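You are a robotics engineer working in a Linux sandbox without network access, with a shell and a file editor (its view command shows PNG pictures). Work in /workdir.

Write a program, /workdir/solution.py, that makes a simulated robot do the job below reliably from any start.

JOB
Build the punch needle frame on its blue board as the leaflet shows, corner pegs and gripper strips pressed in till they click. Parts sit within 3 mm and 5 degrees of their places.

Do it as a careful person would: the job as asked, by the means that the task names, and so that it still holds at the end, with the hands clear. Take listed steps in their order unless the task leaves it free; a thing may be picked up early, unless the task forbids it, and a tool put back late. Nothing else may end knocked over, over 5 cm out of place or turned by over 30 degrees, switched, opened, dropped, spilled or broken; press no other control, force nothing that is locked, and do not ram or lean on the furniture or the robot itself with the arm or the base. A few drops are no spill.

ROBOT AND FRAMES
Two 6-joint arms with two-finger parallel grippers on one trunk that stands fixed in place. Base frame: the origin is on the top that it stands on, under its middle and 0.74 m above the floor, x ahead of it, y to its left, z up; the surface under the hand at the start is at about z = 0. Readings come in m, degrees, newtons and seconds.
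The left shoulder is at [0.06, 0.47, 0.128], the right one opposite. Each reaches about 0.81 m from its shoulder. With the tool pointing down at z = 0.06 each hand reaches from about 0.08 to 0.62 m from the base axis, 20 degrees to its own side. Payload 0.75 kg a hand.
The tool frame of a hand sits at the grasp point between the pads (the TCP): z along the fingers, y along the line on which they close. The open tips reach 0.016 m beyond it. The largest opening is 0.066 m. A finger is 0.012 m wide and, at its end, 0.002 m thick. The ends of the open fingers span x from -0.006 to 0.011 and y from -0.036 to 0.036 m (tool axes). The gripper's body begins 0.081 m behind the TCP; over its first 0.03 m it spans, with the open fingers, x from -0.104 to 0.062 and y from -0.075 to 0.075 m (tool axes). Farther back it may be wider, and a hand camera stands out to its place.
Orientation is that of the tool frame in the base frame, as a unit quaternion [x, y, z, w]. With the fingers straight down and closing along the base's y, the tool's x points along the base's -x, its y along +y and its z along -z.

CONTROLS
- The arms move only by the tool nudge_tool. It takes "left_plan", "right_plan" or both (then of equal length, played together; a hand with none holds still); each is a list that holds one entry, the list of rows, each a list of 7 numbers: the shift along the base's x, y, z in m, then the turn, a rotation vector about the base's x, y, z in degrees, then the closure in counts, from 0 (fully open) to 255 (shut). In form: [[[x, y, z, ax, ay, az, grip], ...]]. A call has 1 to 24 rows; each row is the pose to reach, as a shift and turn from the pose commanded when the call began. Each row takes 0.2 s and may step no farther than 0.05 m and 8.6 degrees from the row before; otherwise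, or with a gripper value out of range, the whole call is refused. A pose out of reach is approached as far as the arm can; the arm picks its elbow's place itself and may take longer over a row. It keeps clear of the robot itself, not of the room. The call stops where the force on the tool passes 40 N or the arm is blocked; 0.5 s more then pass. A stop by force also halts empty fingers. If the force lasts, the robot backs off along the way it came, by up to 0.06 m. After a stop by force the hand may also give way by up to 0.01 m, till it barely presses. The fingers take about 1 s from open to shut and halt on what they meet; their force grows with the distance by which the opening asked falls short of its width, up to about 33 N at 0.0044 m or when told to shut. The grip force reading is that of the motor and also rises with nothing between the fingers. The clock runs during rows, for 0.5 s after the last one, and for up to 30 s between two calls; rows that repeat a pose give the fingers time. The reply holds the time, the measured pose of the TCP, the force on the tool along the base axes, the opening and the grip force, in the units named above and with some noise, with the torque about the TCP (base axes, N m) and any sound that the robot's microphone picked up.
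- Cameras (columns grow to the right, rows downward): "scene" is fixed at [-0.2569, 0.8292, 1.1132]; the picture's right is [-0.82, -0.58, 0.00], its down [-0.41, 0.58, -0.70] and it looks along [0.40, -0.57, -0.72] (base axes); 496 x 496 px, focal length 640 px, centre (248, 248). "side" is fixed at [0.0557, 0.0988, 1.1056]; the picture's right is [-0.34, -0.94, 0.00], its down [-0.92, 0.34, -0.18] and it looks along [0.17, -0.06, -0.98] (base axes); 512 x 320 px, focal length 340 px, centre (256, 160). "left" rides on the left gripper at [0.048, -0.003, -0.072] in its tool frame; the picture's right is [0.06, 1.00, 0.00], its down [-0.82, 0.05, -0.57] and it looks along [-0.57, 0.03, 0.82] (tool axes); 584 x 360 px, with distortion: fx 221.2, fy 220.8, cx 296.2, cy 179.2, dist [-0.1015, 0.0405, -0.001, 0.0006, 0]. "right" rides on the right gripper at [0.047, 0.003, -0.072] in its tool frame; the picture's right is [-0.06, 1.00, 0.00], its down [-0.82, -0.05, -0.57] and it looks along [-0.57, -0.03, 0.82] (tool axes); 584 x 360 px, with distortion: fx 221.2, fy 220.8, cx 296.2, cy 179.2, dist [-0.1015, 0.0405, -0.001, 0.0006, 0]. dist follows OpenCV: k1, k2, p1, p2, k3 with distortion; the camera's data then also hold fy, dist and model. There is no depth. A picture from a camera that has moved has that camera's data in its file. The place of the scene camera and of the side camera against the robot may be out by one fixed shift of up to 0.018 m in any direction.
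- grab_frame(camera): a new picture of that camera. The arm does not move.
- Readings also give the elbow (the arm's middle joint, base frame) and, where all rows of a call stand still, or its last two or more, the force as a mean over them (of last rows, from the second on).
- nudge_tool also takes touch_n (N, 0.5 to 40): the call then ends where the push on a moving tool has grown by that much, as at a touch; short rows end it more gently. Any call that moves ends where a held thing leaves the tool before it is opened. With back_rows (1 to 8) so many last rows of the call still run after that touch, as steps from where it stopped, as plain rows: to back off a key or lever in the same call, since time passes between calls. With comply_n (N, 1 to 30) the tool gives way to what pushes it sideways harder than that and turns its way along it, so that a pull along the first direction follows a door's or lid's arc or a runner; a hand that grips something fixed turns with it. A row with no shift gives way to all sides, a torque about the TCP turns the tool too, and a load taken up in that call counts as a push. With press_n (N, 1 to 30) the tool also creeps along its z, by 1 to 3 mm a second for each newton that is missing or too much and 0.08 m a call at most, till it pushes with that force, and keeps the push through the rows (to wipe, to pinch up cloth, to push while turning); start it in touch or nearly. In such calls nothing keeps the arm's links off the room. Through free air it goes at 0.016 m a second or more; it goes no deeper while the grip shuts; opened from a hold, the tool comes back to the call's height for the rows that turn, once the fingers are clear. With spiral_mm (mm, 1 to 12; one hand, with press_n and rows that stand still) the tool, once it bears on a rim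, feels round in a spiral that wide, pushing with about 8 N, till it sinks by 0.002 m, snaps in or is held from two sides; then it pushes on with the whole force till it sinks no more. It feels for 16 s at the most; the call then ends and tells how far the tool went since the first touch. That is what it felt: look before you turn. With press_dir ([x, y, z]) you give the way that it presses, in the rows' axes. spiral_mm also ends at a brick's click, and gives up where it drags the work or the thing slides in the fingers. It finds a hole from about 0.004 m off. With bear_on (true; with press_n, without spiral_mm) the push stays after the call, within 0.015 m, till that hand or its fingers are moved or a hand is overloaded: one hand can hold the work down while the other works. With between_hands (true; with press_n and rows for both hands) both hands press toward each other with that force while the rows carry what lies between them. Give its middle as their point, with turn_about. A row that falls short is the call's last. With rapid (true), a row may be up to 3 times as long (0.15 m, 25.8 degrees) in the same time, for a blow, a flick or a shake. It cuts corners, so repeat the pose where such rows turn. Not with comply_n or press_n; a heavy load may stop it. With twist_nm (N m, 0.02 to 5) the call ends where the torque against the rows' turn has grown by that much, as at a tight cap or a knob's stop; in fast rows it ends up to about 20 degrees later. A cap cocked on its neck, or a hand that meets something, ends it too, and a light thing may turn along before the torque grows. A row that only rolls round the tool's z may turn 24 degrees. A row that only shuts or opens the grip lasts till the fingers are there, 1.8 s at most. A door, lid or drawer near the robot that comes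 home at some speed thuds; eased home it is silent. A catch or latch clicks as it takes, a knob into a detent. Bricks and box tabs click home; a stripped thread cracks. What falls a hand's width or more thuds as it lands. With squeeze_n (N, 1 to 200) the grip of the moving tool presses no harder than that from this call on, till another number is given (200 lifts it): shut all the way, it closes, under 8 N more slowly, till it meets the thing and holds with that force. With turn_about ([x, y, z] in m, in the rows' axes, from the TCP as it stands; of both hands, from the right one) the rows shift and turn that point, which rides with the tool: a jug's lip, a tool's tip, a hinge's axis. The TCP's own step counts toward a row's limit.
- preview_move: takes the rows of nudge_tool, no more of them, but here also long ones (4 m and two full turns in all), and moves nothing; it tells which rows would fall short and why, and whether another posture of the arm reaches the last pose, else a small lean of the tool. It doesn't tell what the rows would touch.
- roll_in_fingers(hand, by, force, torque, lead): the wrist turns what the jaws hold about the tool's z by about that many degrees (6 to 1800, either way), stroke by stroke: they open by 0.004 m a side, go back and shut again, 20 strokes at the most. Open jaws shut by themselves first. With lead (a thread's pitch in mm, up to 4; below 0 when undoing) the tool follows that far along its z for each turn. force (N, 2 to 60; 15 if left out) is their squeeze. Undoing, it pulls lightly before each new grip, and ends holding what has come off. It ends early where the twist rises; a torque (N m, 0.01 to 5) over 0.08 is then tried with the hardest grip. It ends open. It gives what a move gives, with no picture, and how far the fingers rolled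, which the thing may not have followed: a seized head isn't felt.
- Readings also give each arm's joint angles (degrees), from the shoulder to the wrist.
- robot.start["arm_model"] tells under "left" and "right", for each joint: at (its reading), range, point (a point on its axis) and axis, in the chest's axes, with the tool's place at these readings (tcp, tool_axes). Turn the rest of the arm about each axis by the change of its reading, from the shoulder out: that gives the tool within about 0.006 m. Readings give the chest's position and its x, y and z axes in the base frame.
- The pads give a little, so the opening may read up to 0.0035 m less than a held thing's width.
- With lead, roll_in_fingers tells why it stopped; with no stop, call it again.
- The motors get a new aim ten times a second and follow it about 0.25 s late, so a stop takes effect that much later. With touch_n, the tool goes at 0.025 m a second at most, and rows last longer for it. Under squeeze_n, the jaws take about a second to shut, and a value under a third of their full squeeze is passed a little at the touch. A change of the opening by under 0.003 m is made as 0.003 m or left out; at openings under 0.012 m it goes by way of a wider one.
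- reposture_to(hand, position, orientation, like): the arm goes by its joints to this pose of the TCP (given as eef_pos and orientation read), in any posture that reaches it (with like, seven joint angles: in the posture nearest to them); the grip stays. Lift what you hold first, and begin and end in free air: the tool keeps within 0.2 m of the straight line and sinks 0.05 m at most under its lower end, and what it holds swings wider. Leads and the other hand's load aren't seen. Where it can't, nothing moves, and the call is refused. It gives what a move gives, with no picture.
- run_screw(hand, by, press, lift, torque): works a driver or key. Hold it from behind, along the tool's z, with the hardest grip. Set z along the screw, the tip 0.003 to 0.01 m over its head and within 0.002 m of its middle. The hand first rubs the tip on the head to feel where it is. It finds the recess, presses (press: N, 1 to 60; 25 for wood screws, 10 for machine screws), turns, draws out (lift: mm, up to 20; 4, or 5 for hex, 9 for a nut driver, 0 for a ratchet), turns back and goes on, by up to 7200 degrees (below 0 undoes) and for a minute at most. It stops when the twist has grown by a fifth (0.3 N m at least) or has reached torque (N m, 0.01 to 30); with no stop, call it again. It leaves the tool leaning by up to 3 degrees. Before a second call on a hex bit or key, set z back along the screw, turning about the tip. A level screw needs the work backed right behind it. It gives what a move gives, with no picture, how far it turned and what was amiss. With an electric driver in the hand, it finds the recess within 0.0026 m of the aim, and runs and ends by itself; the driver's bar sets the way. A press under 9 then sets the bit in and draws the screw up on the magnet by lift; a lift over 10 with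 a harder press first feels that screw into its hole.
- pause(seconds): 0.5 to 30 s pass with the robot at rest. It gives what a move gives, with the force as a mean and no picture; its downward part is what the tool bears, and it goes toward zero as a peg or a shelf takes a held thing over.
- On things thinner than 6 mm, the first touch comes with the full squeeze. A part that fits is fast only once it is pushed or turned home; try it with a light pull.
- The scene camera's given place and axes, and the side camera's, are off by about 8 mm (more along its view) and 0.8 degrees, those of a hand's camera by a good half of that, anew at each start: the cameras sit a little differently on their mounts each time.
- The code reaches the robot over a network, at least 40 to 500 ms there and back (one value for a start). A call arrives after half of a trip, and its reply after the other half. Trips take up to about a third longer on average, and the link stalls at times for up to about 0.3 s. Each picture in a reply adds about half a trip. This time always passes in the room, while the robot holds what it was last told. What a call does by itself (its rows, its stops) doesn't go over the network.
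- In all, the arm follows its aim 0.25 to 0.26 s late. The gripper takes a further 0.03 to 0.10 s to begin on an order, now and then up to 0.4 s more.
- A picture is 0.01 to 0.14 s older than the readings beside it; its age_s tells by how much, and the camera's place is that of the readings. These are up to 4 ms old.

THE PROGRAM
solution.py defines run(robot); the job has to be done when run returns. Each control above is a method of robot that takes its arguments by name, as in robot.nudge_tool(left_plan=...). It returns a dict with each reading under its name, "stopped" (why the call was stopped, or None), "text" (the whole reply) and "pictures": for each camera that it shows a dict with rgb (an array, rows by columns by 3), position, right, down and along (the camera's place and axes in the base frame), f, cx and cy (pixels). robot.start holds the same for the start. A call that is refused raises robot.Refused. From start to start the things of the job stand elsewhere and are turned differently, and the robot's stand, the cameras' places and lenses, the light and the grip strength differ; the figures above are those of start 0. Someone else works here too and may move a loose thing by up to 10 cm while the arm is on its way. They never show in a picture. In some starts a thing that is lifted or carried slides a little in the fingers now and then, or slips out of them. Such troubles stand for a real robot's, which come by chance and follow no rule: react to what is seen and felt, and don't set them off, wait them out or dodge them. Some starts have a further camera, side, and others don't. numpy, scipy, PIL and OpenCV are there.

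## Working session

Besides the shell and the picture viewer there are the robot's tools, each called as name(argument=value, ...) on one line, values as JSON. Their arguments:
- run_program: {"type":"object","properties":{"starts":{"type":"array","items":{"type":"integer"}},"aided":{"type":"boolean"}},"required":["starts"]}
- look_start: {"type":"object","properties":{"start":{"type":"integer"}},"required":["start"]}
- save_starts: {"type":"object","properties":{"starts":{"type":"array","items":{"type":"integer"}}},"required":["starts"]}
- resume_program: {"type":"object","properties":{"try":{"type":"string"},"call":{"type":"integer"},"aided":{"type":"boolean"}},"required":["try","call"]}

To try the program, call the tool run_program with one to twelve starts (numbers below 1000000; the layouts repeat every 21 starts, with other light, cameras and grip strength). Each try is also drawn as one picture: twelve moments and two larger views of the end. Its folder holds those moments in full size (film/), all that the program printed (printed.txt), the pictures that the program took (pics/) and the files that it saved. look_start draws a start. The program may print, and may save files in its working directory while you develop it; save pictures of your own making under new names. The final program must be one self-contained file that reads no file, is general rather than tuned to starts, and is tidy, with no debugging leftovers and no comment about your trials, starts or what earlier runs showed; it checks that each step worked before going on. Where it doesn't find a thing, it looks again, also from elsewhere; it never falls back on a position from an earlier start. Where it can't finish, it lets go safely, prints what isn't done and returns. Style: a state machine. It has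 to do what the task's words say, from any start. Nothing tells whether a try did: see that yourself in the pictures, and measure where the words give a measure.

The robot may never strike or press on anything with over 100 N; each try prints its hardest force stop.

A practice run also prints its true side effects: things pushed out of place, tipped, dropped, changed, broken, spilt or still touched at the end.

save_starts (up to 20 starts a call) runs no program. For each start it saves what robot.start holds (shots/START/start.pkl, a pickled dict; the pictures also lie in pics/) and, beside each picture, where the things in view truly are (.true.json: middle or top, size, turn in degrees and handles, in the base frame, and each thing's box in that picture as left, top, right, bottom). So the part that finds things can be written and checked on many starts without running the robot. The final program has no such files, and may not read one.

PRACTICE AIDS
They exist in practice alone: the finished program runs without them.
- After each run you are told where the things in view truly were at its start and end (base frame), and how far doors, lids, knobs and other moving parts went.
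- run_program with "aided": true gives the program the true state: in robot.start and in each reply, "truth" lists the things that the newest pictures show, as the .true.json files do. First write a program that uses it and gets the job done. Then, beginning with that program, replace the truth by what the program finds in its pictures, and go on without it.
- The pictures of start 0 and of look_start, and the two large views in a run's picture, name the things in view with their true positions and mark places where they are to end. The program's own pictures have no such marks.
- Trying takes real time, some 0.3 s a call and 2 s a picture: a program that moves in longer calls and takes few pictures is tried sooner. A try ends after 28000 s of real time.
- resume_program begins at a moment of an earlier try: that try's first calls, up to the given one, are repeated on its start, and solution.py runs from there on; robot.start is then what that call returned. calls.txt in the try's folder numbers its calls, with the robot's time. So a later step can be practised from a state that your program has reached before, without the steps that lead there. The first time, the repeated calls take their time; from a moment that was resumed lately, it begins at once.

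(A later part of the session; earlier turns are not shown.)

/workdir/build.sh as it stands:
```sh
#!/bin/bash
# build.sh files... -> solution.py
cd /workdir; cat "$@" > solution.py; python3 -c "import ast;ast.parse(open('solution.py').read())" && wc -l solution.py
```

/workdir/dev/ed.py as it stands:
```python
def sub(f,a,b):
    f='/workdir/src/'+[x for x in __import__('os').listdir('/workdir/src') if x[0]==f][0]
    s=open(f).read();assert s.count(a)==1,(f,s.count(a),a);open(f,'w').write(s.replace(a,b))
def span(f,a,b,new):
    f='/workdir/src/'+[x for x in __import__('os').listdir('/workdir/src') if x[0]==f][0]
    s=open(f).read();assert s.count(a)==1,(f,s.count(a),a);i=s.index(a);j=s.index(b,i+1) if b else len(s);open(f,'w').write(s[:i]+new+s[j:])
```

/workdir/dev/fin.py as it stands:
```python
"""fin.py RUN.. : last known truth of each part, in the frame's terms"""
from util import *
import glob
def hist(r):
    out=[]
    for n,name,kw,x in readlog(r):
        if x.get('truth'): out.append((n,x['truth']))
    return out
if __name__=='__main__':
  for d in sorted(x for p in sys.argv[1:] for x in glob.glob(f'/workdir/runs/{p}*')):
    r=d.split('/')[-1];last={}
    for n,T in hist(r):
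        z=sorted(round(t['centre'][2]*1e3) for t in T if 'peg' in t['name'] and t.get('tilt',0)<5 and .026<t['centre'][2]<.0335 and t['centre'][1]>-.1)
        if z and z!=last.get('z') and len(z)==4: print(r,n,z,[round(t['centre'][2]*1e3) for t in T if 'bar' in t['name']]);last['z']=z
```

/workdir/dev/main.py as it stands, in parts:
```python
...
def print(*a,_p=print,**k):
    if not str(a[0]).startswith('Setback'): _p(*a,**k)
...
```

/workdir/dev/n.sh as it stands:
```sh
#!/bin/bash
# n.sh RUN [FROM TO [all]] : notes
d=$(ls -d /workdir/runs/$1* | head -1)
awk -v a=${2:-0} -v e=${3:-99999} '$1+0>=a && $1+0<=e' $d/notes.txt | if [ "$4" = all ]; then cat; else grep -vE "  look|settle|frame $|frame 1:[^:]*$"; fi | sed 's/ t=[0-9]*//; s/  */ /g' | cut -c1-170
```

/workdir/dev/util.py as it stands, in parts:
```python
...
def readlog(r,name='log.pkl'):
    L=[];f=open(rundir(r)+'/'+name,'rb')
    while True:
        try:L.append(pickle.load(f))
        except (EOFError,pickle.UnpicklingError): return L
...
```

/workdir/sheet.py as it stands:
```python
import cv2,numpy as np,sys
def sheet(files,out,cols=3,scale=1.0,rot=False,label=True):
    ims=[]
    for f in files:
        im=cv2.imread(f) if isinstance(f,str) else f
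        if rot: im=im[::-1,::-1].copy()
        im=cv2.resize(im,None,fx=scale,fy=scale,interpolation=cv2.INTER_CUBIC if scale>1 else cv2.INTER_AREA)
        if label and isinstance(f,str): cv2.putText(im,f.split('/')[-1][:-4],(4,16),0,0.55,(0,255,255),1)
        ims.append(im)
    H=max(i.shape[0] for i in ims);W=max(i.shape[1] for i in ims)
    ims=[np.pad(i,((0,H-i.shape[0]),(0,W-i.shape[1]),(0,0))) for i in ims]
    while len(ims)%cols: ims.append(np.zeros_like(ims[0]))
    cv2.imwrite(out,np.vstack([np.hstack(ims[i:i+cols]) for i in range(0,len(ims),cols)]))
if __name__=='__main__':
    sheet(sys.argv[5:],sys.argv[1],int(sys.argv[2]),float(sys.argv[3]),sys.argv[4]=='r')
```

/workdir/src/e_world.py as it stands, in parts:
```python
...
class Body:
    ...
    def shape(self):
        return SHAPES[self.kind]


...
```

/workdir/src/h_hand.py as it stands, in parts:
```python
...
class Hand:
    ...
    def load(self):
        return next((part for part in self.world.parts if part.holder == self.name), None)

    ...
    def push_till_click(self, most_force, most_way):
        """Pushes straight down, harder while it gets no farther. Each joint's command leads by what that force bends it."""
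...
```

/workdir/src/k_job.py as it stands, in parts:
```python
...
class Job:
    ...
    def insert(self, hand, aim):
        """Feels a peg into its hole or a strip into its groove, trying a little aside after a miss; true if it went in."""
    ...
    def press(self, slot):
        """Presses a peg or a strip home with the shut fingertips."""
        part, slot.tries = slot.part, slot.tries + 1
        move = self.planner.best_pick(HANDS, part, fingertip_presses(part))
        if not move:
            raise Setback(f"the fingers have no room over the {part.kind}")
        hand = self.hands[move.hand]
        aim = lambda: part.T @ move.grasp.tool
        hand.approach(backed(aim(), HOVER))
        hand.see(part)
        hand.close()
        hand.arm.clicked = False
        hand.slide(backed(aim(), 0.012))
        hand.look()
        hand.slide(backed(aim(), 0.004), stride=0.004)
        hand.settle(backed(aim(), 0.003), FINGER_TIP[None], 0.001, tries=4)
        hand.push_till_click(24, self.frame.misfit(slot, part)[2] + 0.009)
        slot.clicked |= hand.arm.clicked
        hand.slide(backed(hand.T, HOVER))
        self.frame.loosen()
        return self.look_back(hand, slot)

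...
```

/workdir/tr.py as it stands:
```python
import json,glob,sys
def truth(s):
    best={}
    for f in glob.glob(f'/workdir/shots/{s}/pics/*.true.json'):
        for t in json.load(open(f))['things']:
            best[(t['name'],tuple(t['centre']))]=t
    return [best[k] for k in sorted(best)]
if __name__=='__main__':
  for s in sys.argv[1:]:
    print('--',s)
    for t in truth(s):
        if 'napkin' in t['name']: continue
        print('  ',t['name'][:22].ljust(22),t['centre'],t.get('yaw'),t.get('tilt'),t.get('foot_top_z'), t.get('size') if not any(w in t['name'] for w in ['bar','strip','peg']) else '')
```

```bash
cd /workdir/dev; export OMP_NUM_THREADS=1; ./n.sh 044_start162 985 1047 all | cut -c1-220; echo; ./n.sh 044_start164 915 976 all | cut -c1-220; echo; grep final ../runs/044*/notes.txt | cut -c9-260; python3 fin.py 044_start163 044_start162 044_start164; cat ../src/i_frame.py
```

```text
988 ! nudge_tool snap 
989 push True -1.7/8/1 -0.2/14/1 -0.1/19/1 -0.1/22/1 -0.8/25/1 0.1/0/2 drift [-0.2 0. ]
993 look l 0:1.00 2:0.98 6:0.91 3:0.89 4:0.99 7:1.00 12:0.78
993 frame 1:[1.1 0.5 0.1] 10:[0.2 0.1 0.1]C
993 INSPECT
996 look l 0:1.00 2:0.93 4:0.88 3:0.88 1:0.93 6:0.88 12:0.77 11:0.97 5:0.91 9:1.00 10:0.97
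999 look l 0:0.93 3:0.86 2:0.93 4:0.95 6:0.96 9:0.94 12:1.00
1003 look l 0:1.00 2:0.97 1:0.98 6:0.95 4:0.95 5:0.90 12:0.97 11:0.84 7:0.97
1008 look r 0:1.00 3:0.94 1:0.98 2:0.90 6:0.94 5:0.63 4:0.97 9:0.93 10:0.93 11:0.78 12:1.00 7:0.91 8:0.82
1008 PRESS s4
1012 look l 0:0.97 3:0.98 1:0.91 2:0.99 6:0.97 5:0.98 4:0.93 11:0.99 7:0.85 12:0.78
1017 look l 0:0.97 1:0.92 5:0.91 4:0.86 7:0.95 11:0.93 12:0.77
1018 settle 0.89 (0)
1024 ! nudge_tool stopped in row 4 (left hand): the force on the tool passed its limit at 42 N (the readings
1025 push False -3.4/3/0 -0.7/12/1 -1.1/23/2 -0.1/25/6 -0.2/36/3 0.3/4/2 0.0/-1/3 drift [ 0.9 -1.5]
1029 look l 0:0.97 1:0.91 2:0.98 5:0.92 6:0.91 3:0.85 8:1.00 4:0.93 7:0.91 12:0.81 11:0.96
1029 frame 1:[1.6 0.2 0.1] 4:[0. 0.2 0. ]C
1029 INSPECT
1032 look l 0:0.99 1:0.92 3:0.93 2:0.92 4:0.90 5:0.82 10:0.94 6:0.88 9:1.00 12:1.00 11:1.00
1035 look l 0:0.98 3:0.91 2:0.91 4:0.95 9:0.97 6:0.98 12:0.88
1039 look l 0:0.99 1:0.96 2:0.98 6:0.88 4:0.92 5:0.89 12:0.94 11:0.93 7:0.90
1044 look r 0:1.00 3:0.91 1:0.98 2:0.93 5:0.65 6:0.89 9:0.93 4:0.95 10:0.90 11:0.77 12:1.00 7:0.91 8:0.90
1044 final 0:[0. 0. 0.] 1:[1.6 0.1 0.1] 2:[0.1 0.2 0.2] 3:[0. 0.4 0.1] 4:[0. 0.2 0.2] 5:[0. 0. 0.3] 6:[0. 0.1 0.6] 7:[0.1 0.1 0. ] 8:[0.1 0.2 0.6] 9:[0.1 0.3 0.3] 10:[0. 
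1044 FINISH
1044 RECOVER
1047 END cpu 45 setbacks 1

915 look l 0:1.00 3:0.85 1:0.99 2:0.97 4:0.89 9:0.79 6:0.89 5:0.95 7:0.97 12:0.97 11:0.77
918 look l 0:1.00 3:0.88 1:0.99 6:1.00 4:0.89 7:0.90 11:0.97 10:1.00
922 look l 0:1.00 1:1.00 2:0.98 6:1.00 5:0.93 4:0.94 7:0.93 12:0.90 11:0.97
928 look r 0:1.00 3:0.92 2:0.99 1:0.99 10:1.00 9:0.97 6:0.75 5:0.86 4:0.97 7:0.86 12:0.88 11:1.00 8:0.93
928 PRESS s6
933 look l 0:0.99 3:0.93 9:0.78 10:1.00 2:0.93 1:0.95 8:0.90 5:0.97 6:1.00 4:0.92 12:1.00
938 look l 0:1.00 3:0.81 9:0.83 10:0.96 8:1.00 2:0.93 5:0.97
943 settle 1.05 (4)
952 push False -3.1/3/2 -0.5/9/3 -1.0/13/3 -0.1/19/4 -0.1/23/2 0.0/28/4 -0.1/31/6 0.0/37/6 0.6/-0/1 drift [0.2 1.8]
956 look l 0:1.00 2:0.97 5:0.90 1:1.00 6:1.00 3:0.91 8:0.91 4:0.89 7:1.00 10:1.00 12:1.00 9:0.83
956 frame 1:[0.4 0.3 0.2] 6:[0.1 0.3 0.1]C
956 INSPECT
959 look l 0:1.00 3:0.87 2:0.99 1:0.98 4:0.90 8:0.91 5:0.96 9:0.94 6:0.87 12:0.97 7:1.00 11:1.00
962 look l 0:1.00 3:0.92 1:1.00 6:0.96 4:0.91 7:0.92 11:1.00 10:1.00
966 look l 0:1.00 2:0.98 1:0.99 6:1.00 5:0.93 4:0.93 7:0.95 12:0.94 11:1.00
972 look r 0:1.00 3:0.95 2:0.98 1:0.97 10:0.97 5:0.83 8:0.92 9:1.00 6:0.78 4:0.98 7:0.95 12:0.88 11:0.93
972 final 0:[0. 0. 0.] 1:[0.6 0.2 0.2] 2:[0.2 0.6 0.1] 3:[0. 0.3 0.1] 4:[0.1 0. 0.2] 5:[0.1 0. 0. ] 6:[0.2 0.3 0. ] 7:[0.1 0. 0.3] 8:[0. 0.1 0.4] 9:[0. 0.1 0.3] 10:[0. 0.
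972 FINISH
972 RECOVER
976 END cpu 38 setbacks 0

044_start159/notes.txt:975   final 0:[0. 0. 0.] 1:[0.9 0.  0.2] 2:[0.1 0.  0.1] 3:[0.1 0.3 0.1] 4:[0.1 0.  1. ] 5:[0.1 0.1 0.1] 6:[0.  0.1 0. ] 7:[0.1 0.  0.1] 8:[0.1 0.1 0.3] 9:[0.  0.1 0.4] 10:[0.3 0.1 0.4] 11:[0.1 0.1 0.5]
044_start160/notes.txt:1042   final 0:[0. 0. 0.] 1:[0.2 0.1 0.3] 2:[0.1 0.5 0.2] 3:[0.  0.1 0.2] 4:[0.2 0.1 0. ] 5:[0.2 0.1 0.2] 6:[0.  0.  0.5] 7:[0.2 0.1 0. ] 8:[0.  0.3 0.5] 9:[0.2 0.3 0.2] 10:[0.1 0.2 0.3] 11:[0.2 0.2 0.3]
044_start161/notes.txt:970   final 0:[0. 0. 0.] 1:[2.1 0.3 0.1] 2:[0.  0.1 0.1] 3:[0.  0.2 0. ] 4:[0.  0.1 0.1] 5:[0.2 0.1 0.3] 6:[0.  0.  0.1] 7:[0.3 0.1 0. ] 8:[0.1 0.  0.3] 9:[0.1 0.1 0.3] 10:[0.2 0.2 0.4] 11:[0.1 0.  0.3]
044_start162/notes.txt:1044   final 0:[0. 0. 0.] 1:[1.6 0.1 0.1] 2:[0.1 0.2 0.2] 3:[0.  0.4 0.1] 4:[0.  0.2 0.2] 5:[0.  0.  0.3] 6:[0.  0.1 0.6] 7:[0.1 0.1 0. ] 8:[0.1 0.2 0.6] 9:[0.1 0.3 0.3] 10:[0.  0.1 0.7] 11:[0.2 0.1 0.5]
044_start163/notes.txt:1094   final 0:[0. 0. 0.] 1:[0.3 0.1 0.1] 2:[0.  0.4 0.1] 3:[0.2 0.2 0.1] 4:[0.2 0.  0.5] 5:[0.3 0.  0.2] 6:[0.1 0.1 1. ] 7:[0.2 0.  0.3] 8:[0.1 0.  0.1] 9:[0.1 0.3 0.3] 10:[0.1 0.  0.4] 11:[0.1 0.1 0.2]
044_start164/notes.txt:972   final 0:[0. 0. 0.] 1:[0.6 0.2 0.2] 2:[0.2 0.6 0.1] 3:[0.  0.3 0.1] 4:[0.1 0.  0.2] 5:[0.1 0.  0. ] 6:[0.2 0.3 0. ] 7:[0.1 0.  0.3] 8:[0.  0.1 0.4] 9:[0.  0.1 0.3] 10:[0.  0.2 0.5] 11:[0.1 0.1 0.4]
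044_start165/notes.txt:1064   final 0:[0. 0. 0.] 1:[0.7 0.3 0. ] 2:[0.3 0.2 0. ] 3:[0.2 0.2 0. ] 4:[0.2 0.  0.6] 5:[0.1 0.1 0.1] 6:[0.  0.1 0.5] 7:[0.3 0.1 0.2] 8:[0.  0.1 0.6] 9:[0.1 0.1 0.3] 10:[0.  0.3 0.6] 11:[0.2 0.1 0.3]
044_start166/notes.txt:977   final 0:[0. 0. 0.] 1:[1.4 0.3 0. ] 2:[0.1 0.2 0. ] 3:[0.  0.2 0.1] 4:[0.1 0.  0.2] 5:[0.1 0.1 0.7] 6:[0.  0.1 0.7] 7:[0.1 0.1 0.1] 8:[0.  0.1 0.3] 9:[0.1 0.2 0.3] 10:[0.1 0.1 0.4] 11:[0.2 0.3 0.5]
044_start167/notes.txt:975   final 0:[0.  0.  0.1] 1:[1.3 0.2 0.4] 2:[0.1 0.4 0.2] 3:[0.1 0.2 0.2] 4:[0.1 0.1 0.5] 5:[0.1 0.  0.1] 6:[0.1 0.2 0.1] 7:[0.1 0.1 0.4] 8:[0.1 0.2 0.3] 9:[0.  0.1 0. ] 10:[0.  0.1 0.5] 11:[0.1 0.2 0.4]
044_start168/notes.txt:1025   final 0:[0.  0.  0.1] 1:[1.6 0.1 0.3] 2:[0.  0.3 0.1] 3:[0.  0.3 0.1] 4:[0.1 0.1 0.8] 5:[0.1 0.1 0.1] 6:[0.1 0.2 0.2] 7:[0.  0.  0.9] 8:[0.2 0.1 0.1] 9:[0.2 0.2 0.1] 10:[0.3 0.1 0.5] 11:[0.1 0.  0.3]
044_start169/notes.txt:1037   final 0:[0. 0. 0.] 1:[2.8 0.1 0.2] 2:[0.  0.3 0.2] 3:[0.  0.1 0. ] 4:[0.2 0.1 0.3] 5:[0.1 0.1 0.1] 6:[0.1 0.1 1. ] 7:[0. 0. 0.] 8:[0.  0.3 0.2] 9:[0.1 0.2 0.2] 10:[0.1 0.2 0.5] 11:[0.1 0.2 0.2]
044_start184/notes.txt:1069   final 0:[0. 0. 0.] 1:[0.1 0.1 0.2] 2:[0.  0.4 0.1] 3:[0.  0.1 0.1] 4:[0.1 0.1 0. ] 5:[0.2 0.1 0.2] 6:[0.  0.  0.2] 7:[0.1 0.  0.1] 8:[0.  0.2 0.3] 9:[0.  0.  0.1] 10:[0.  0.1 0.3] 11:[0.  0.2 0.6]
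044_start162 633 [29, 29, 30, 33] [20, 20, 20, 20]
044_start162 653 [29, 29, 29, 30] [20, 20, 20, 20]
044_start162 707 [28, 29, 29, 30] [20, 20, 20, 20]
044_start162 708 [29, 29, 29, 30] [20, 20, 20, 20]
044_start162 787 [28, 29, 29, 30] [20, 20, 20, 20]
044_start162 788 [29, 29, 29, 30] [20, 20, 20, 20]
044_start162 811 [28, 29, 29, 30] [20, 20, 20, 20]
044_start162 812 [29, 29, 29, 30] [20, 20, 20, 20]
044_start162 1021 [29, 29, 29, 29] [20, 20, 20, 20]
044_start162 1023 [28, 29, 29, 29] [20, 20, 20, 20]
044_start162 1024 [29, 29, 29, 29] [20, 20, 20, 20]
044_start163 719 [29, 29, 30, 33] [20, 20, 20, 20]
044_start163 720 [29, 29, 29, 30] [20, 20, 20, 20]
044_start163 770 [29, 29, 29, 29] [20, 20, 20, 20]
044_start163 771 [29, 29, 29, 30] [20, 20, 20, 20]
044_start163 796 [29, 29, 29, 29] [20, 20, 20, 20]
044_start163 798 [29, 29, 29, 30] [20, 20, 20, 20]
044_start164 587 [29, 29, 30, 33] [20, 20, 20, 20]
044_start164 588 [29, 29, 30, 31] [20, 20, 20, 20]
044_start164 589 [29, 29, 29, 30] [20, 20, 20, 20]
044_start164 945 [29, 29, 29, 29] [20, 20, 20, 20]
044_start164 947 [28, 29, 29, 29] [20, 20, 20, 20]
044_start164 952 [29, 29, 29, 29] [20, 20, 20, 20]

# ------------------------------------------------------------------ the frame

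ENTRY = {"long bar": 0.0, "short bar": BAR_HEIGHT, "peg": SHANK_LENGTH, "long strip": GROOVE_DEPTH, "short strip": GROOVE_DEPTH}
MARKS = {kind: np.outer((1, -1), X * reach) for kind, reach in
         (("long bar", LONG_NOTCH), ("short bar", SHORT_NOTCH), ("long strip", 0.07), ("short strip", 0.055))}
MARKS["peg"] = -SHANK_LENGTH * Z[None]
IN_SLOT = {"long bar": (0.02, 0.02, 0.004), "short bar": (0.014, 0.006, 0.028), "peg": (0.003, 0.003, 0.019),
           "long strip": (0.003, 0.002, 0.004), "short strip": (0.003, 0.002, 0.004)}
UNSEATED = {"short bar": six((0.004, 0.0003, 0.005), (0.01, 0.05, 0)), "peg": six((0, 0, 0.004), 0.01),
            "long strip": six((0.002, 0.0002, 0.002), (0.03, 0.02, 0)), "short strip": six((0.002, 0.0002, 0.002), (0.03, 0.025, 0))}
LEEWAY = {"peg": 0.005, "long strip": 0.0015, "short strip": 0.0015}
IN_LINE, LEVEL = np.array([0.003, 0.002, 0.003]), 0.003


@dataclass(eq=False)
class Slot:
    """A part's place in the frame, and the places of the bars that carry it."""
    kind: str
    nominal: np.ndarray
    hosts: list = field(default_factory=list)
    part: Body = None
    clicked: bool = False
    tries: int = 0
    lead: int = 0


class Frame:
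    """The leaflet's steps as slots in their order. The frame stands wherever its first long bar has come to lie."""

    def __init__(self, world):
        self.world, self.site = world, None
        self.longs = [Slot("long bar", flat(0, side * SHORT_NOTCH, BAR_HEIGHT / 2, 0)) for side in (1, -1)]
        self.shorts = [Slot("short bar", flat(end * LONG_NOTCH, 0, BAR_HEIGHT / 2, np.pi / 2), self.longs) for end in (1, -1)]
        pegs = [Slot("peg", bar.nominal @ pose((end * SHORT_NOTCH, 0, BAR_HEIGHT / 2)), [bar]) for bar in self.shorts for end in (1, -1)]
        strips = [Slot(bar.kind.replace("bar", "strip"), bar.nominal @ pose(Z * ((BAR_HEIGHT + STRIP_HEIGHT) / 2 - GROOVE_DEPTH)), [bar])
                  for bar in self.longs + self.shorts]
        self.slots = self.longs + self.shorts + pegs + strips

    def choose_site(self):
        """A place on the felt that the building arm reaches well and that few parts have to leave."""
        board = self.world.board.T

        def cost(site):
            covered = sum(self.overlaps(site, SITE_HALF + 0.01, part) for part in self.world.loose_parts() if part.kind != "long bar")
            return covered + ((site[1, 3] - 0.17) / 0.06) ** 2 + 10 * (site[1, 3] < 0.11)

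        ends = FELT_HALF[1] - SITE_HALF[0] - 0.015
        self.site = min((board @ flat(-0.02, along, BOARD_TOP, np.pi / 2) for along in np.arange(-0.1, ends, 0.005)), key=cost)

    @staticmethod
    def overlaps(T, half, part):
        """Whether a part reaches into the rectangle of these half sizes round T."""
        corners = part.shape.corners
        points = carry(inverse(T) @ part.T, np.linspace(corners[:4], corners[4:], 25).reshape(-1, 3))
        return (abs(points[:, :2]) < half).all(1).any()

    def bar_pose(self, slot):
        """The pose of the bar in a slot, taken the way round that the slot has."""
        T = slot.part.T
        return T if T[:3, 0] @ (self.site @ slot.nominal)[:3, 0] > 0 else T @ HALF_TURN

    def follow_bars(self):
        first = next((slot for slot in self.longs if slot.part and slot.part.placed), None)
        if first:
            self.site = levelled(self.bar_pose(first)) @ inverse(first.nominal)

    def seat(self, slot):
        """Where the part of a slot has to end, by the bars that are there."""
        self.follow_bars()
        if not slot.hosts:
            return self.site @ slot.nominal
        if len(slot.hosts) == 1:
            return self.bar_pose(slot.hosts[0]) @ inverse(slot.hosts[0].nominal) @ slot.nominal
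        a, b = (carry(self.bar_pose(host), X * slot.nominal[0, 3]) for host in slot.hosts)
        return flat(*(a + b) / 2, np.arctan2(*(a - b)[1::-1]))

    def goals(self, slot):
        """The seat, with some leeway in height, in each turn that the part may have; over a peg, the camera is best inside the frame."""
        seat = shifted(self.seat(slot), Z * LEEWAY.get(slot.kind, 0))
        if slot.kind != "peg":
            return [(0.0, seat), (0.0, seat @ HALF_TURN)]
        inward = unit((self.site[:3, 3] - seat[:3, 3]) * (1, 1, 0))
        return [(1 - T[:3, 0] @ inward, T) for T in (seat @ flat(0, 0, 0, yaw * DEG) for yaw in range(15, 360, 30))]

    def misfit(self, slot, part):
        """How far a part's ends are from their places: along the slot, across it and in height."""
        T, marks = inverse(self.seat(slot)) @ part.T, MARKS[slot.kind]
        if T[2, 2] < 0.95:
            return np.full(3, np.inf)
        return abs(carry(T if T[0, 0] > 0 else T @ HALF_TURN, marks) - marks).max(0)

    def parts(self):
        return [slot.part for slot in self.slots if slot.part and slot.part.placed]

    def is_pinned(self, slot):
        """Whether the slot's part has clicked, or lies under one that has."""
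        return slot.clicked or any(self.is_pinned(other) for other in self.slots if slot in other.hosts)

    def review(self):
        """Notes which part is in which slot. What is pinned stays; what carries something, while it is seen about there."""
        self.follow_bars()
        pinned = [slot for slot in self.slots if self.is_pinned(slot)]
        carriers = [host for slot in self.slots if slot.part for host in slot.hosts]
        for part in self.world.parts:
            part.placed = any(slot.part is part for slot in pinned)
        for slot in (slot for slot in self.slots if slot not in pinned):
            slot.part, reach = None, np.add(IN_SLOT[slot.kind], 0.005 * (slot in carriers))
            for part in self.world.loose_parts() if all(host.part for host in slot.hosts) else ():
                if not slot.part and part.kind == slot.kind and (self.misfit(slot, part) < reach).all():
                    slot.part, part.placed = part, True

    def notch_gaps(self, slot, T):
        """From the notches of a short bar at T to those of the long bars, in the axes of its seat."""
        notches = np.array([carry(self.bar_pose(host), X * slot.nominal[0, 3]) for host in slot.hosts])
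        return (notches - carry(T, MARKS[slot.kind])) @ self.seat(slot)[:3, :3]

    def skew(self, slot):
        """The turn that would set a short bar's seat square to the long bars."""
        along = sum(self.bar_pose(host)[:3, 0] for host in slot.hosts) @ self.seat(slot)[:3, :3]
        return np.arctan2(along[0], -along[1])

    def is_done(self, slot):
        if slot.part is None or "bar" not in slot.kind or self.is_pinned(slot):
            return self.is_pinned(slot)
        if slot.hosts:
            return self.misfit(slot, slot.part)[2] < LEVEL
        return any(short.part for short in self.shorts) or (self.misfit(slot, slot.part) < IN_LINE * (1 + 0.15 * slot.tries)).all()

    def undone(self):
        return [slot for slot in self.slots if not self.is_done(slot)]

    def step(self):
        """The slots that are left of the leaflet's present step."""
        undone = self.undone()
        return [slot for slot in undone if slot.kind == undone[0].kind]

    def blockers(self, slot):
        seat, half = self.seat(slot), SHAPES[slot.kind].high[:2] + 0.008
        return [part for part in self.world.loose_parts() if self.overlaps(seat, half, part)]

    def loosen(self, shift=0 * Z, scale=1.0):
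        """Work on the frame may have shifted it a little, and its bars against each other, above all till the pegs are in."""
        for part in self.parts():
            part.T = shifted(part.T, shift)
        self.world.loosen_together(self.parts(), scale * six((0.002, 0.002, 0), (0, 0, 0.012)), self.site[:3, 3])
        play = 0.3 if any(slot.clicked for slot in self.slots) else scale
        for bar in self.longs + self.shorts:
            riders = [slot.part for slot in self.slots if slot.part and slot.part.placed and (slot is bar or slot.hosts == [bar])]
            if riders:
                self.world.loosen_together(riders, play * six((0.0007, 0.0007, 0), (0, 0, 0.005)), riders[0].T[:3, 3])
```

```bash
cd /workdir/dev; export OMP_NUM_THREADS=1; cat > t51.py <<'E'
import glob,re,sys,collections,numpy as np
R=collections.defaultdict(list)
for d in sorted(x for p in sys.argv[1:] for x in glob.glob(f'/workdir/runs/{p}*')):
    st=None
    for l in open(d+'/notes.txt'):
        w=l.split()
        if len(w)>2 and w[1] in('FIT','PRESS'): st=(w[1],'peg' if int(w[2][1:]) in(4,5,6,7) else 'strip')
        if len(w)>2 and w[1]=='push':
            F=[float(x.split('/')[1]) for x in w[3:] if '/' in x]
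            R[st+(w[2],)].append((max(F),len(F)-1))
for k,v in R.items():
    v=np.array(v);print(k,len(v),'force pct',np.percentile(v[:,0],[5,50,90,99,100]),'steps',np.percentile(v[:,1],[5,50,90,100]))
E
python3 t51.py 038 039 040 044; grep -h "passed its limit" ../runs/03[89]*/notes.txt ../runs/04[04]*/notes.txt | wc -l
```

```text
2Traceback (most recent call last):
  File "/workdir/dev/t51.py", line 5, in <module>
    for l in open(d+'/notes.txt'):
             ~~~~^^^^^^^^^^^^^^^^
FileNotFoundError: [Errno 2] No such file or directory: '/workdir/runs/038_start142/notes.txt'
```

```bash
cd /workdir/dev; export OMP_NUM_THREADS=1; python3 t51.py 039 040 044
```

```text
('FIT', 'peg', 'True') 136 force pct [10.75 15.   18.   19.   20.  ] steps [ 5.  7.  8. 10.]
('FIT', 'strip', 'False') 122 force pct [ 7.05 14.   19.   21.   27.  ] steps [2. 2. 2. 3.]
('PRESS', 'strip', 'True') 118 force pct [20. 24. 27. 30. 30.] steps [3. 4. 6. 7.]
('FIT', 'strip', 'True') 8 force pct [12.   17.   20.6  21.86 22.  ] steps [2.  2.  2.3 3. ]
('FIT', 'peg', 'False') 2 force pct [15.8  23.   29.4  30.84 31.  ] steps [7.05 7.5  7.9  8.  ]
('PRESS', 'peg', 'True') 2 force pct [14.05 14.5  14.9  14.99 15.  ] steps [4. 4. 4. 4.]
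('PRESS', 'peg', 'False') 2 force pct [36.05 36.5  36.9  36.99 37.  ] steps [6.1 7.  7.8 8. ]
```

```bash
cd /workdir/dev; export OMP_NUM_THREADS=1; cat > /tmp/e1.py <<'E'
from ed import *
sub('k',"hand.push_till_click(24, self.frame","hand.push_till_click(8 * slot.tries if slot.clicked else 24, self.frame")
E
PYTHONPATH=. python3 /tmp/e1.py; ls /workdir /workdir/v | head -80
```

```text
/workdir:
__pycache__
build.sh
cal
dev
exp
mont.py
pics
resume.txt
runs
sheet.py
shots
solution.py
src
start0
tr.py
v

/workdir/v:
a.png
b.png
m0.png
m12.png
m16.png
m4.png
m8.png
top_040_start148.png
```

View /workdir/start0/pics/000_scene.png

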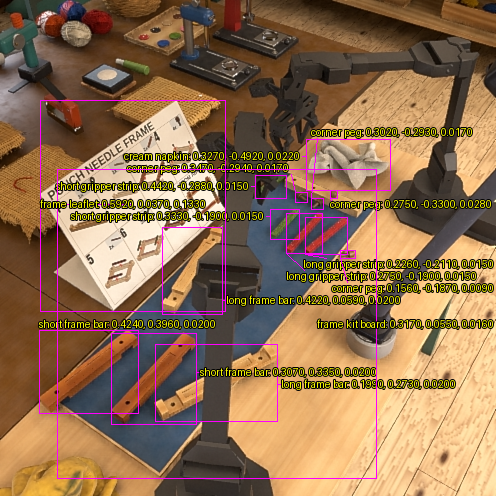

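```bash
cd /workdir; ls cal exp pics shots | head -60
```

```text
cal:
__pycache__
b1.py
bundle.pkl
f1.py
f2.py
finger.pkl
geo.py
k1.py
k2.py
kin.py
show.py

exp:
base.py
e2.py
e3.py

pics:

shots:
0
1
10
11
12
13
14
15
16
17
18
19
2
20
21
22
23
3
4
5
6
7
8
9
```

```bash
cd /workdir; python3 - <<'E'
import json,glob,cv2,numpy as np,sys
sys.path.insert(0,'.')
from sheet import sheet
ims=[]
for s in range(21):
    best=None
    for f in glob.glob(f'shots/{s}/pics/*.true.json'):
        J=json.load(open(f));J=J if isinstance(J,list) else next(v for v in J.values() if isinstance(v,list))
        for t in J:
            if 'leaflet' in t['name']:
                b=t.get('box') or t.get('box_px');a=(b[2]-b[0])*(b[3]-b[1])*(2 if 'scene' in f else 1 if 'side' in f else .3)
                if not best or a>best[0]: best=(a,f,b)
    if best:
        im=cv2.imread(best[1].replace('.true.json','.png'));b=[max(0,int(x)) for x in best[2]];c=im[b[1]:b[3],b[0]:b[2]]
        k=300/max(c.shape[:2]);c=cv2.resize(c,None,fx=k,fy=k,interpolation=cv2.INTER_CUBIC);o=np.zeros((301,301,3),np.uint8);o[:c.shape[0],:c.shape[1]]=c;cv2.putText(o,str(s),(5,20),0,.7,(0,255,255),2);ims.append(o)
sheet(ims,'v/a.png',6)
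E
```

```text
(no output)
```

View /workdir/v/a.png

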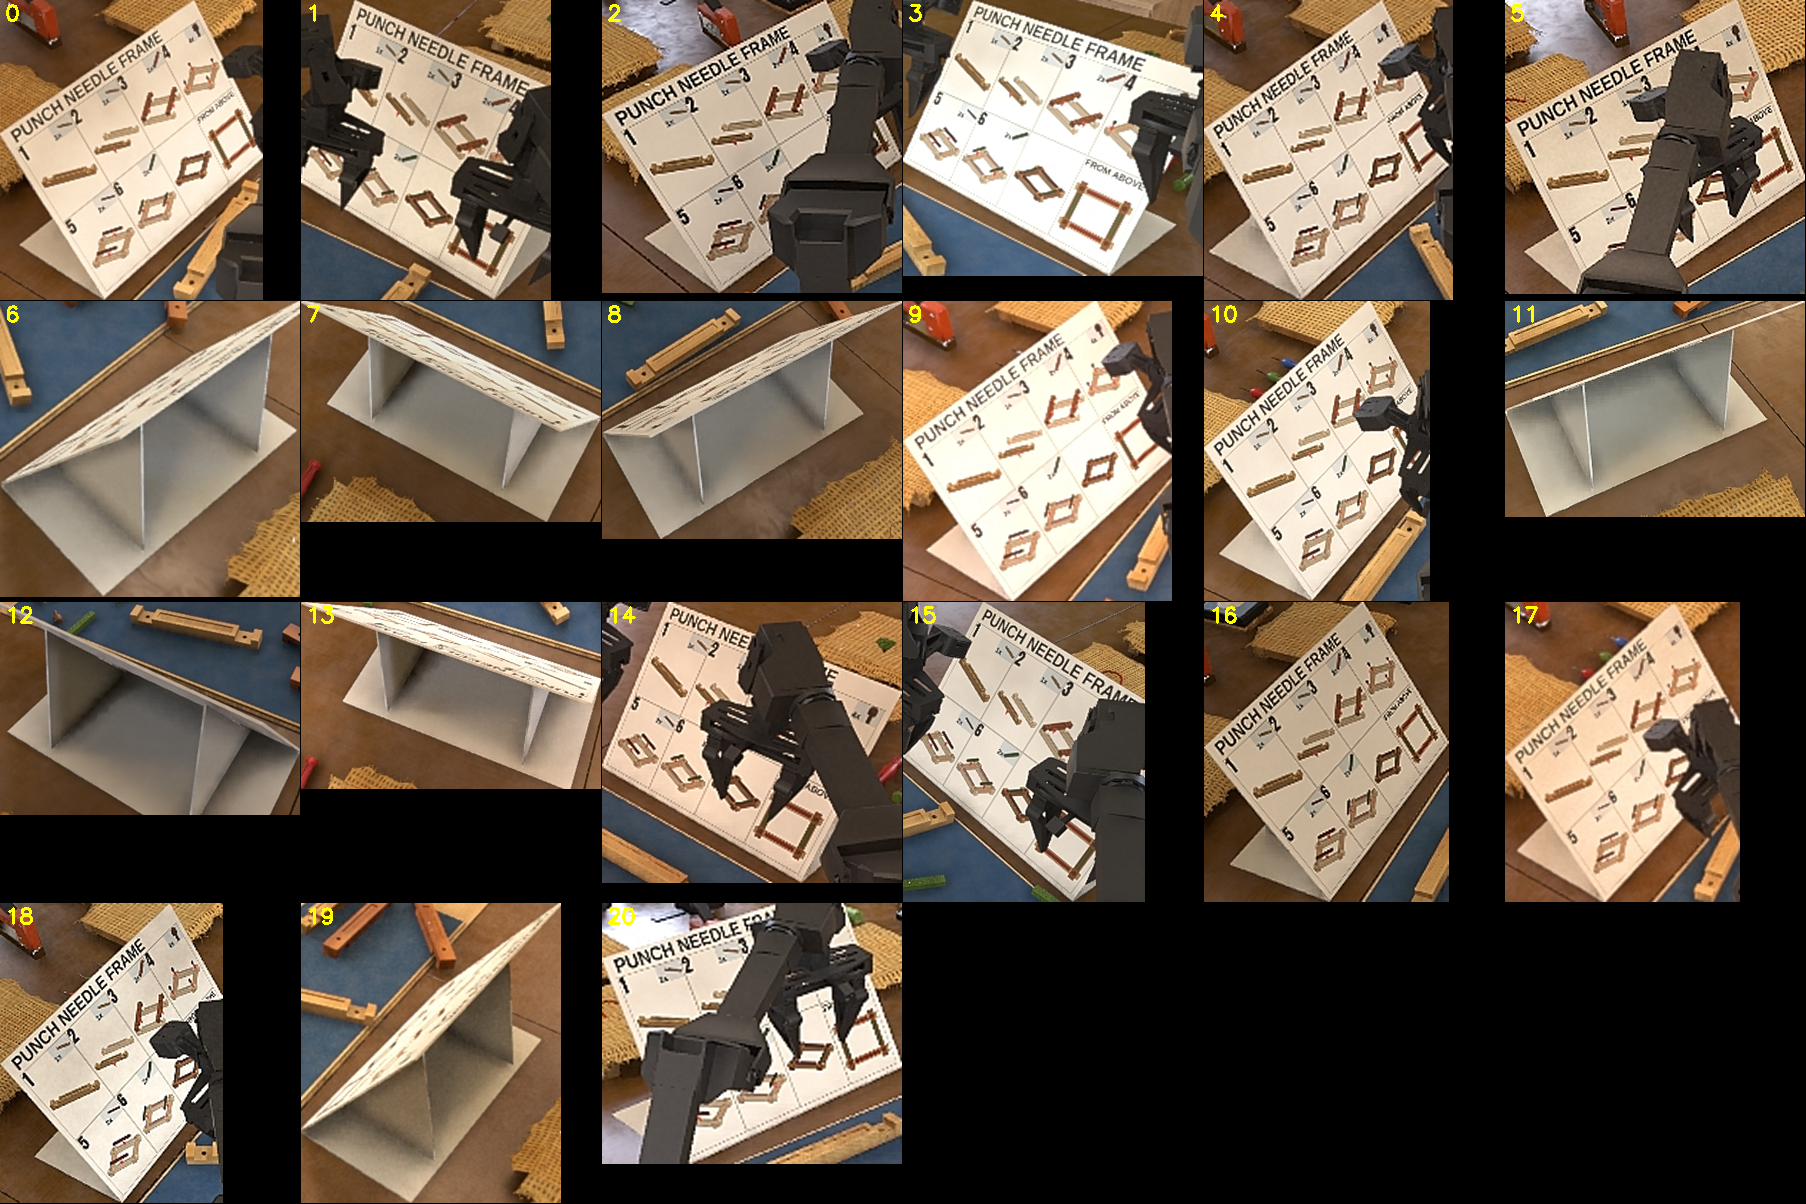

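```bash
cd /workdir/dev; export OMP_NUM_THREADS=1; python3 - <<'E'
from util import *
for r,a,b in (('044_start161',60,69),('044_start163',130,139),('044_start168',236,245)):
    print(r)
    for n,name,kw,x in readlog(r):
        if a<=n<=b and 'left_eef_pos' in x: print(' ',n,name,len(kw.get('left_plan',[[]])[0]),np.array(x['left_eef_pos']),x['left_grip_width'],x['left_finger_force'],x.get('heard'),(x.get('stopped') or '')[:110])
E
cd ..; ./build.sh src/*.py dev/log.py dev/main.py
```

```text
044_start161
  60 pause 0 [0.34  0.08  0.055] 0.0479 0.1 None 
  62 nudge_tool 2 [0.339 0.08  0.055] 0.0479 0.1 None 
  63 nudge_tool 4 [0.338 0.081 0.033] 0.0479 0.1 None 
  64 nudge_tool 2 [0.34  0.079 0.035] 0.0479 0.2 None 
  65 nudge_tool 2 [0.34  0.079 0.035] 0.0479 0.0 None 
  66 nudge_tool 2 [0.34  0.079 0.034] 0.0294 33.0 None 
  67 pause 0 [0.34  0.078 0.034] 0.0294 33.1 None 
  68 nudge_tool 6 [0.341 0.077 0.087] 0.0 25.5 None stopped in row 6 (left hand): the held thing left the tool; the commanded pose is now the measured one
  69 pause 0 [0.341 0.077 0.087] 0.0 26.4 None 
044_start163
  130 nudge_tool 2 [0.422 0.216 0.052] 0.0479 0.1 None 
  131 nudge_tool 2 [0.422 0.216 0.052] 0.0479 0.0 None 
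  132 nudge_tool 2 [0.422 0.216 0.052] 0.0479 0.0 None 
  133 nudge_tool 4 [0.422 0.217 0.032] 0.0479 0.1 None 
  134 nudge_tool 2 [0.422 0.217 0.031] 0.0479 0.1 None 
  135 nudge_tool 2 [0.421 0.217 0.033] 0.0479 0.1 None 
  136 nudge_tool 2 [0.421 0.217 0.033] 0.0295 32.8 None 
  137 pause 0 [0.42  0.217 0.033] 0.0295 33.1 None 
  138 nudge_tool 6 [0.419 0.219 0.085] 0.0 25.6 None stopped in row 6 (left hand): the held thing left the tool; the commanded pose is now the measured one
  139 pause 0 [0.419 0.219 0.085] 0.0 26.0 None 
044_start168
  236 nudge_tool 2 [0.306 0.342 0.054] 0.048 0.1 None 
  237 nudge_tool 2 [0.307 0.342 0.055] 0.048 0.1 None 
  238 nudge_tool 2 [0.306 0.342 0.055] 0.048 0.0 None 
  239 nudge_tool 4 [0.306 0.341 0.034] 0.048 0.1 None 
  240 nudge_tool 2 [0.305 0.341 0.032] 0.048 0.0 None 
  241 nudge_tool 2 [0.307 0.342 0.034] 0.048 0.0 None 
  242 nudge_tool 2 [0.307 0.342 0.034] 0.0294 31.9 None 
  243 pause 0 [0.307 0.342 0.034] 0.0294 31.8 None 
  244 nudge_tool 6 [0.309 0.342 0.086] 0.0 23.7 None stopped in row 5 (left hand): the held thing left the tool; the commanded pose is now the measured one
  245 pause 0 [0.309 0.342 0.086] 0.0 23.4 None 
2702 solution.py
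```

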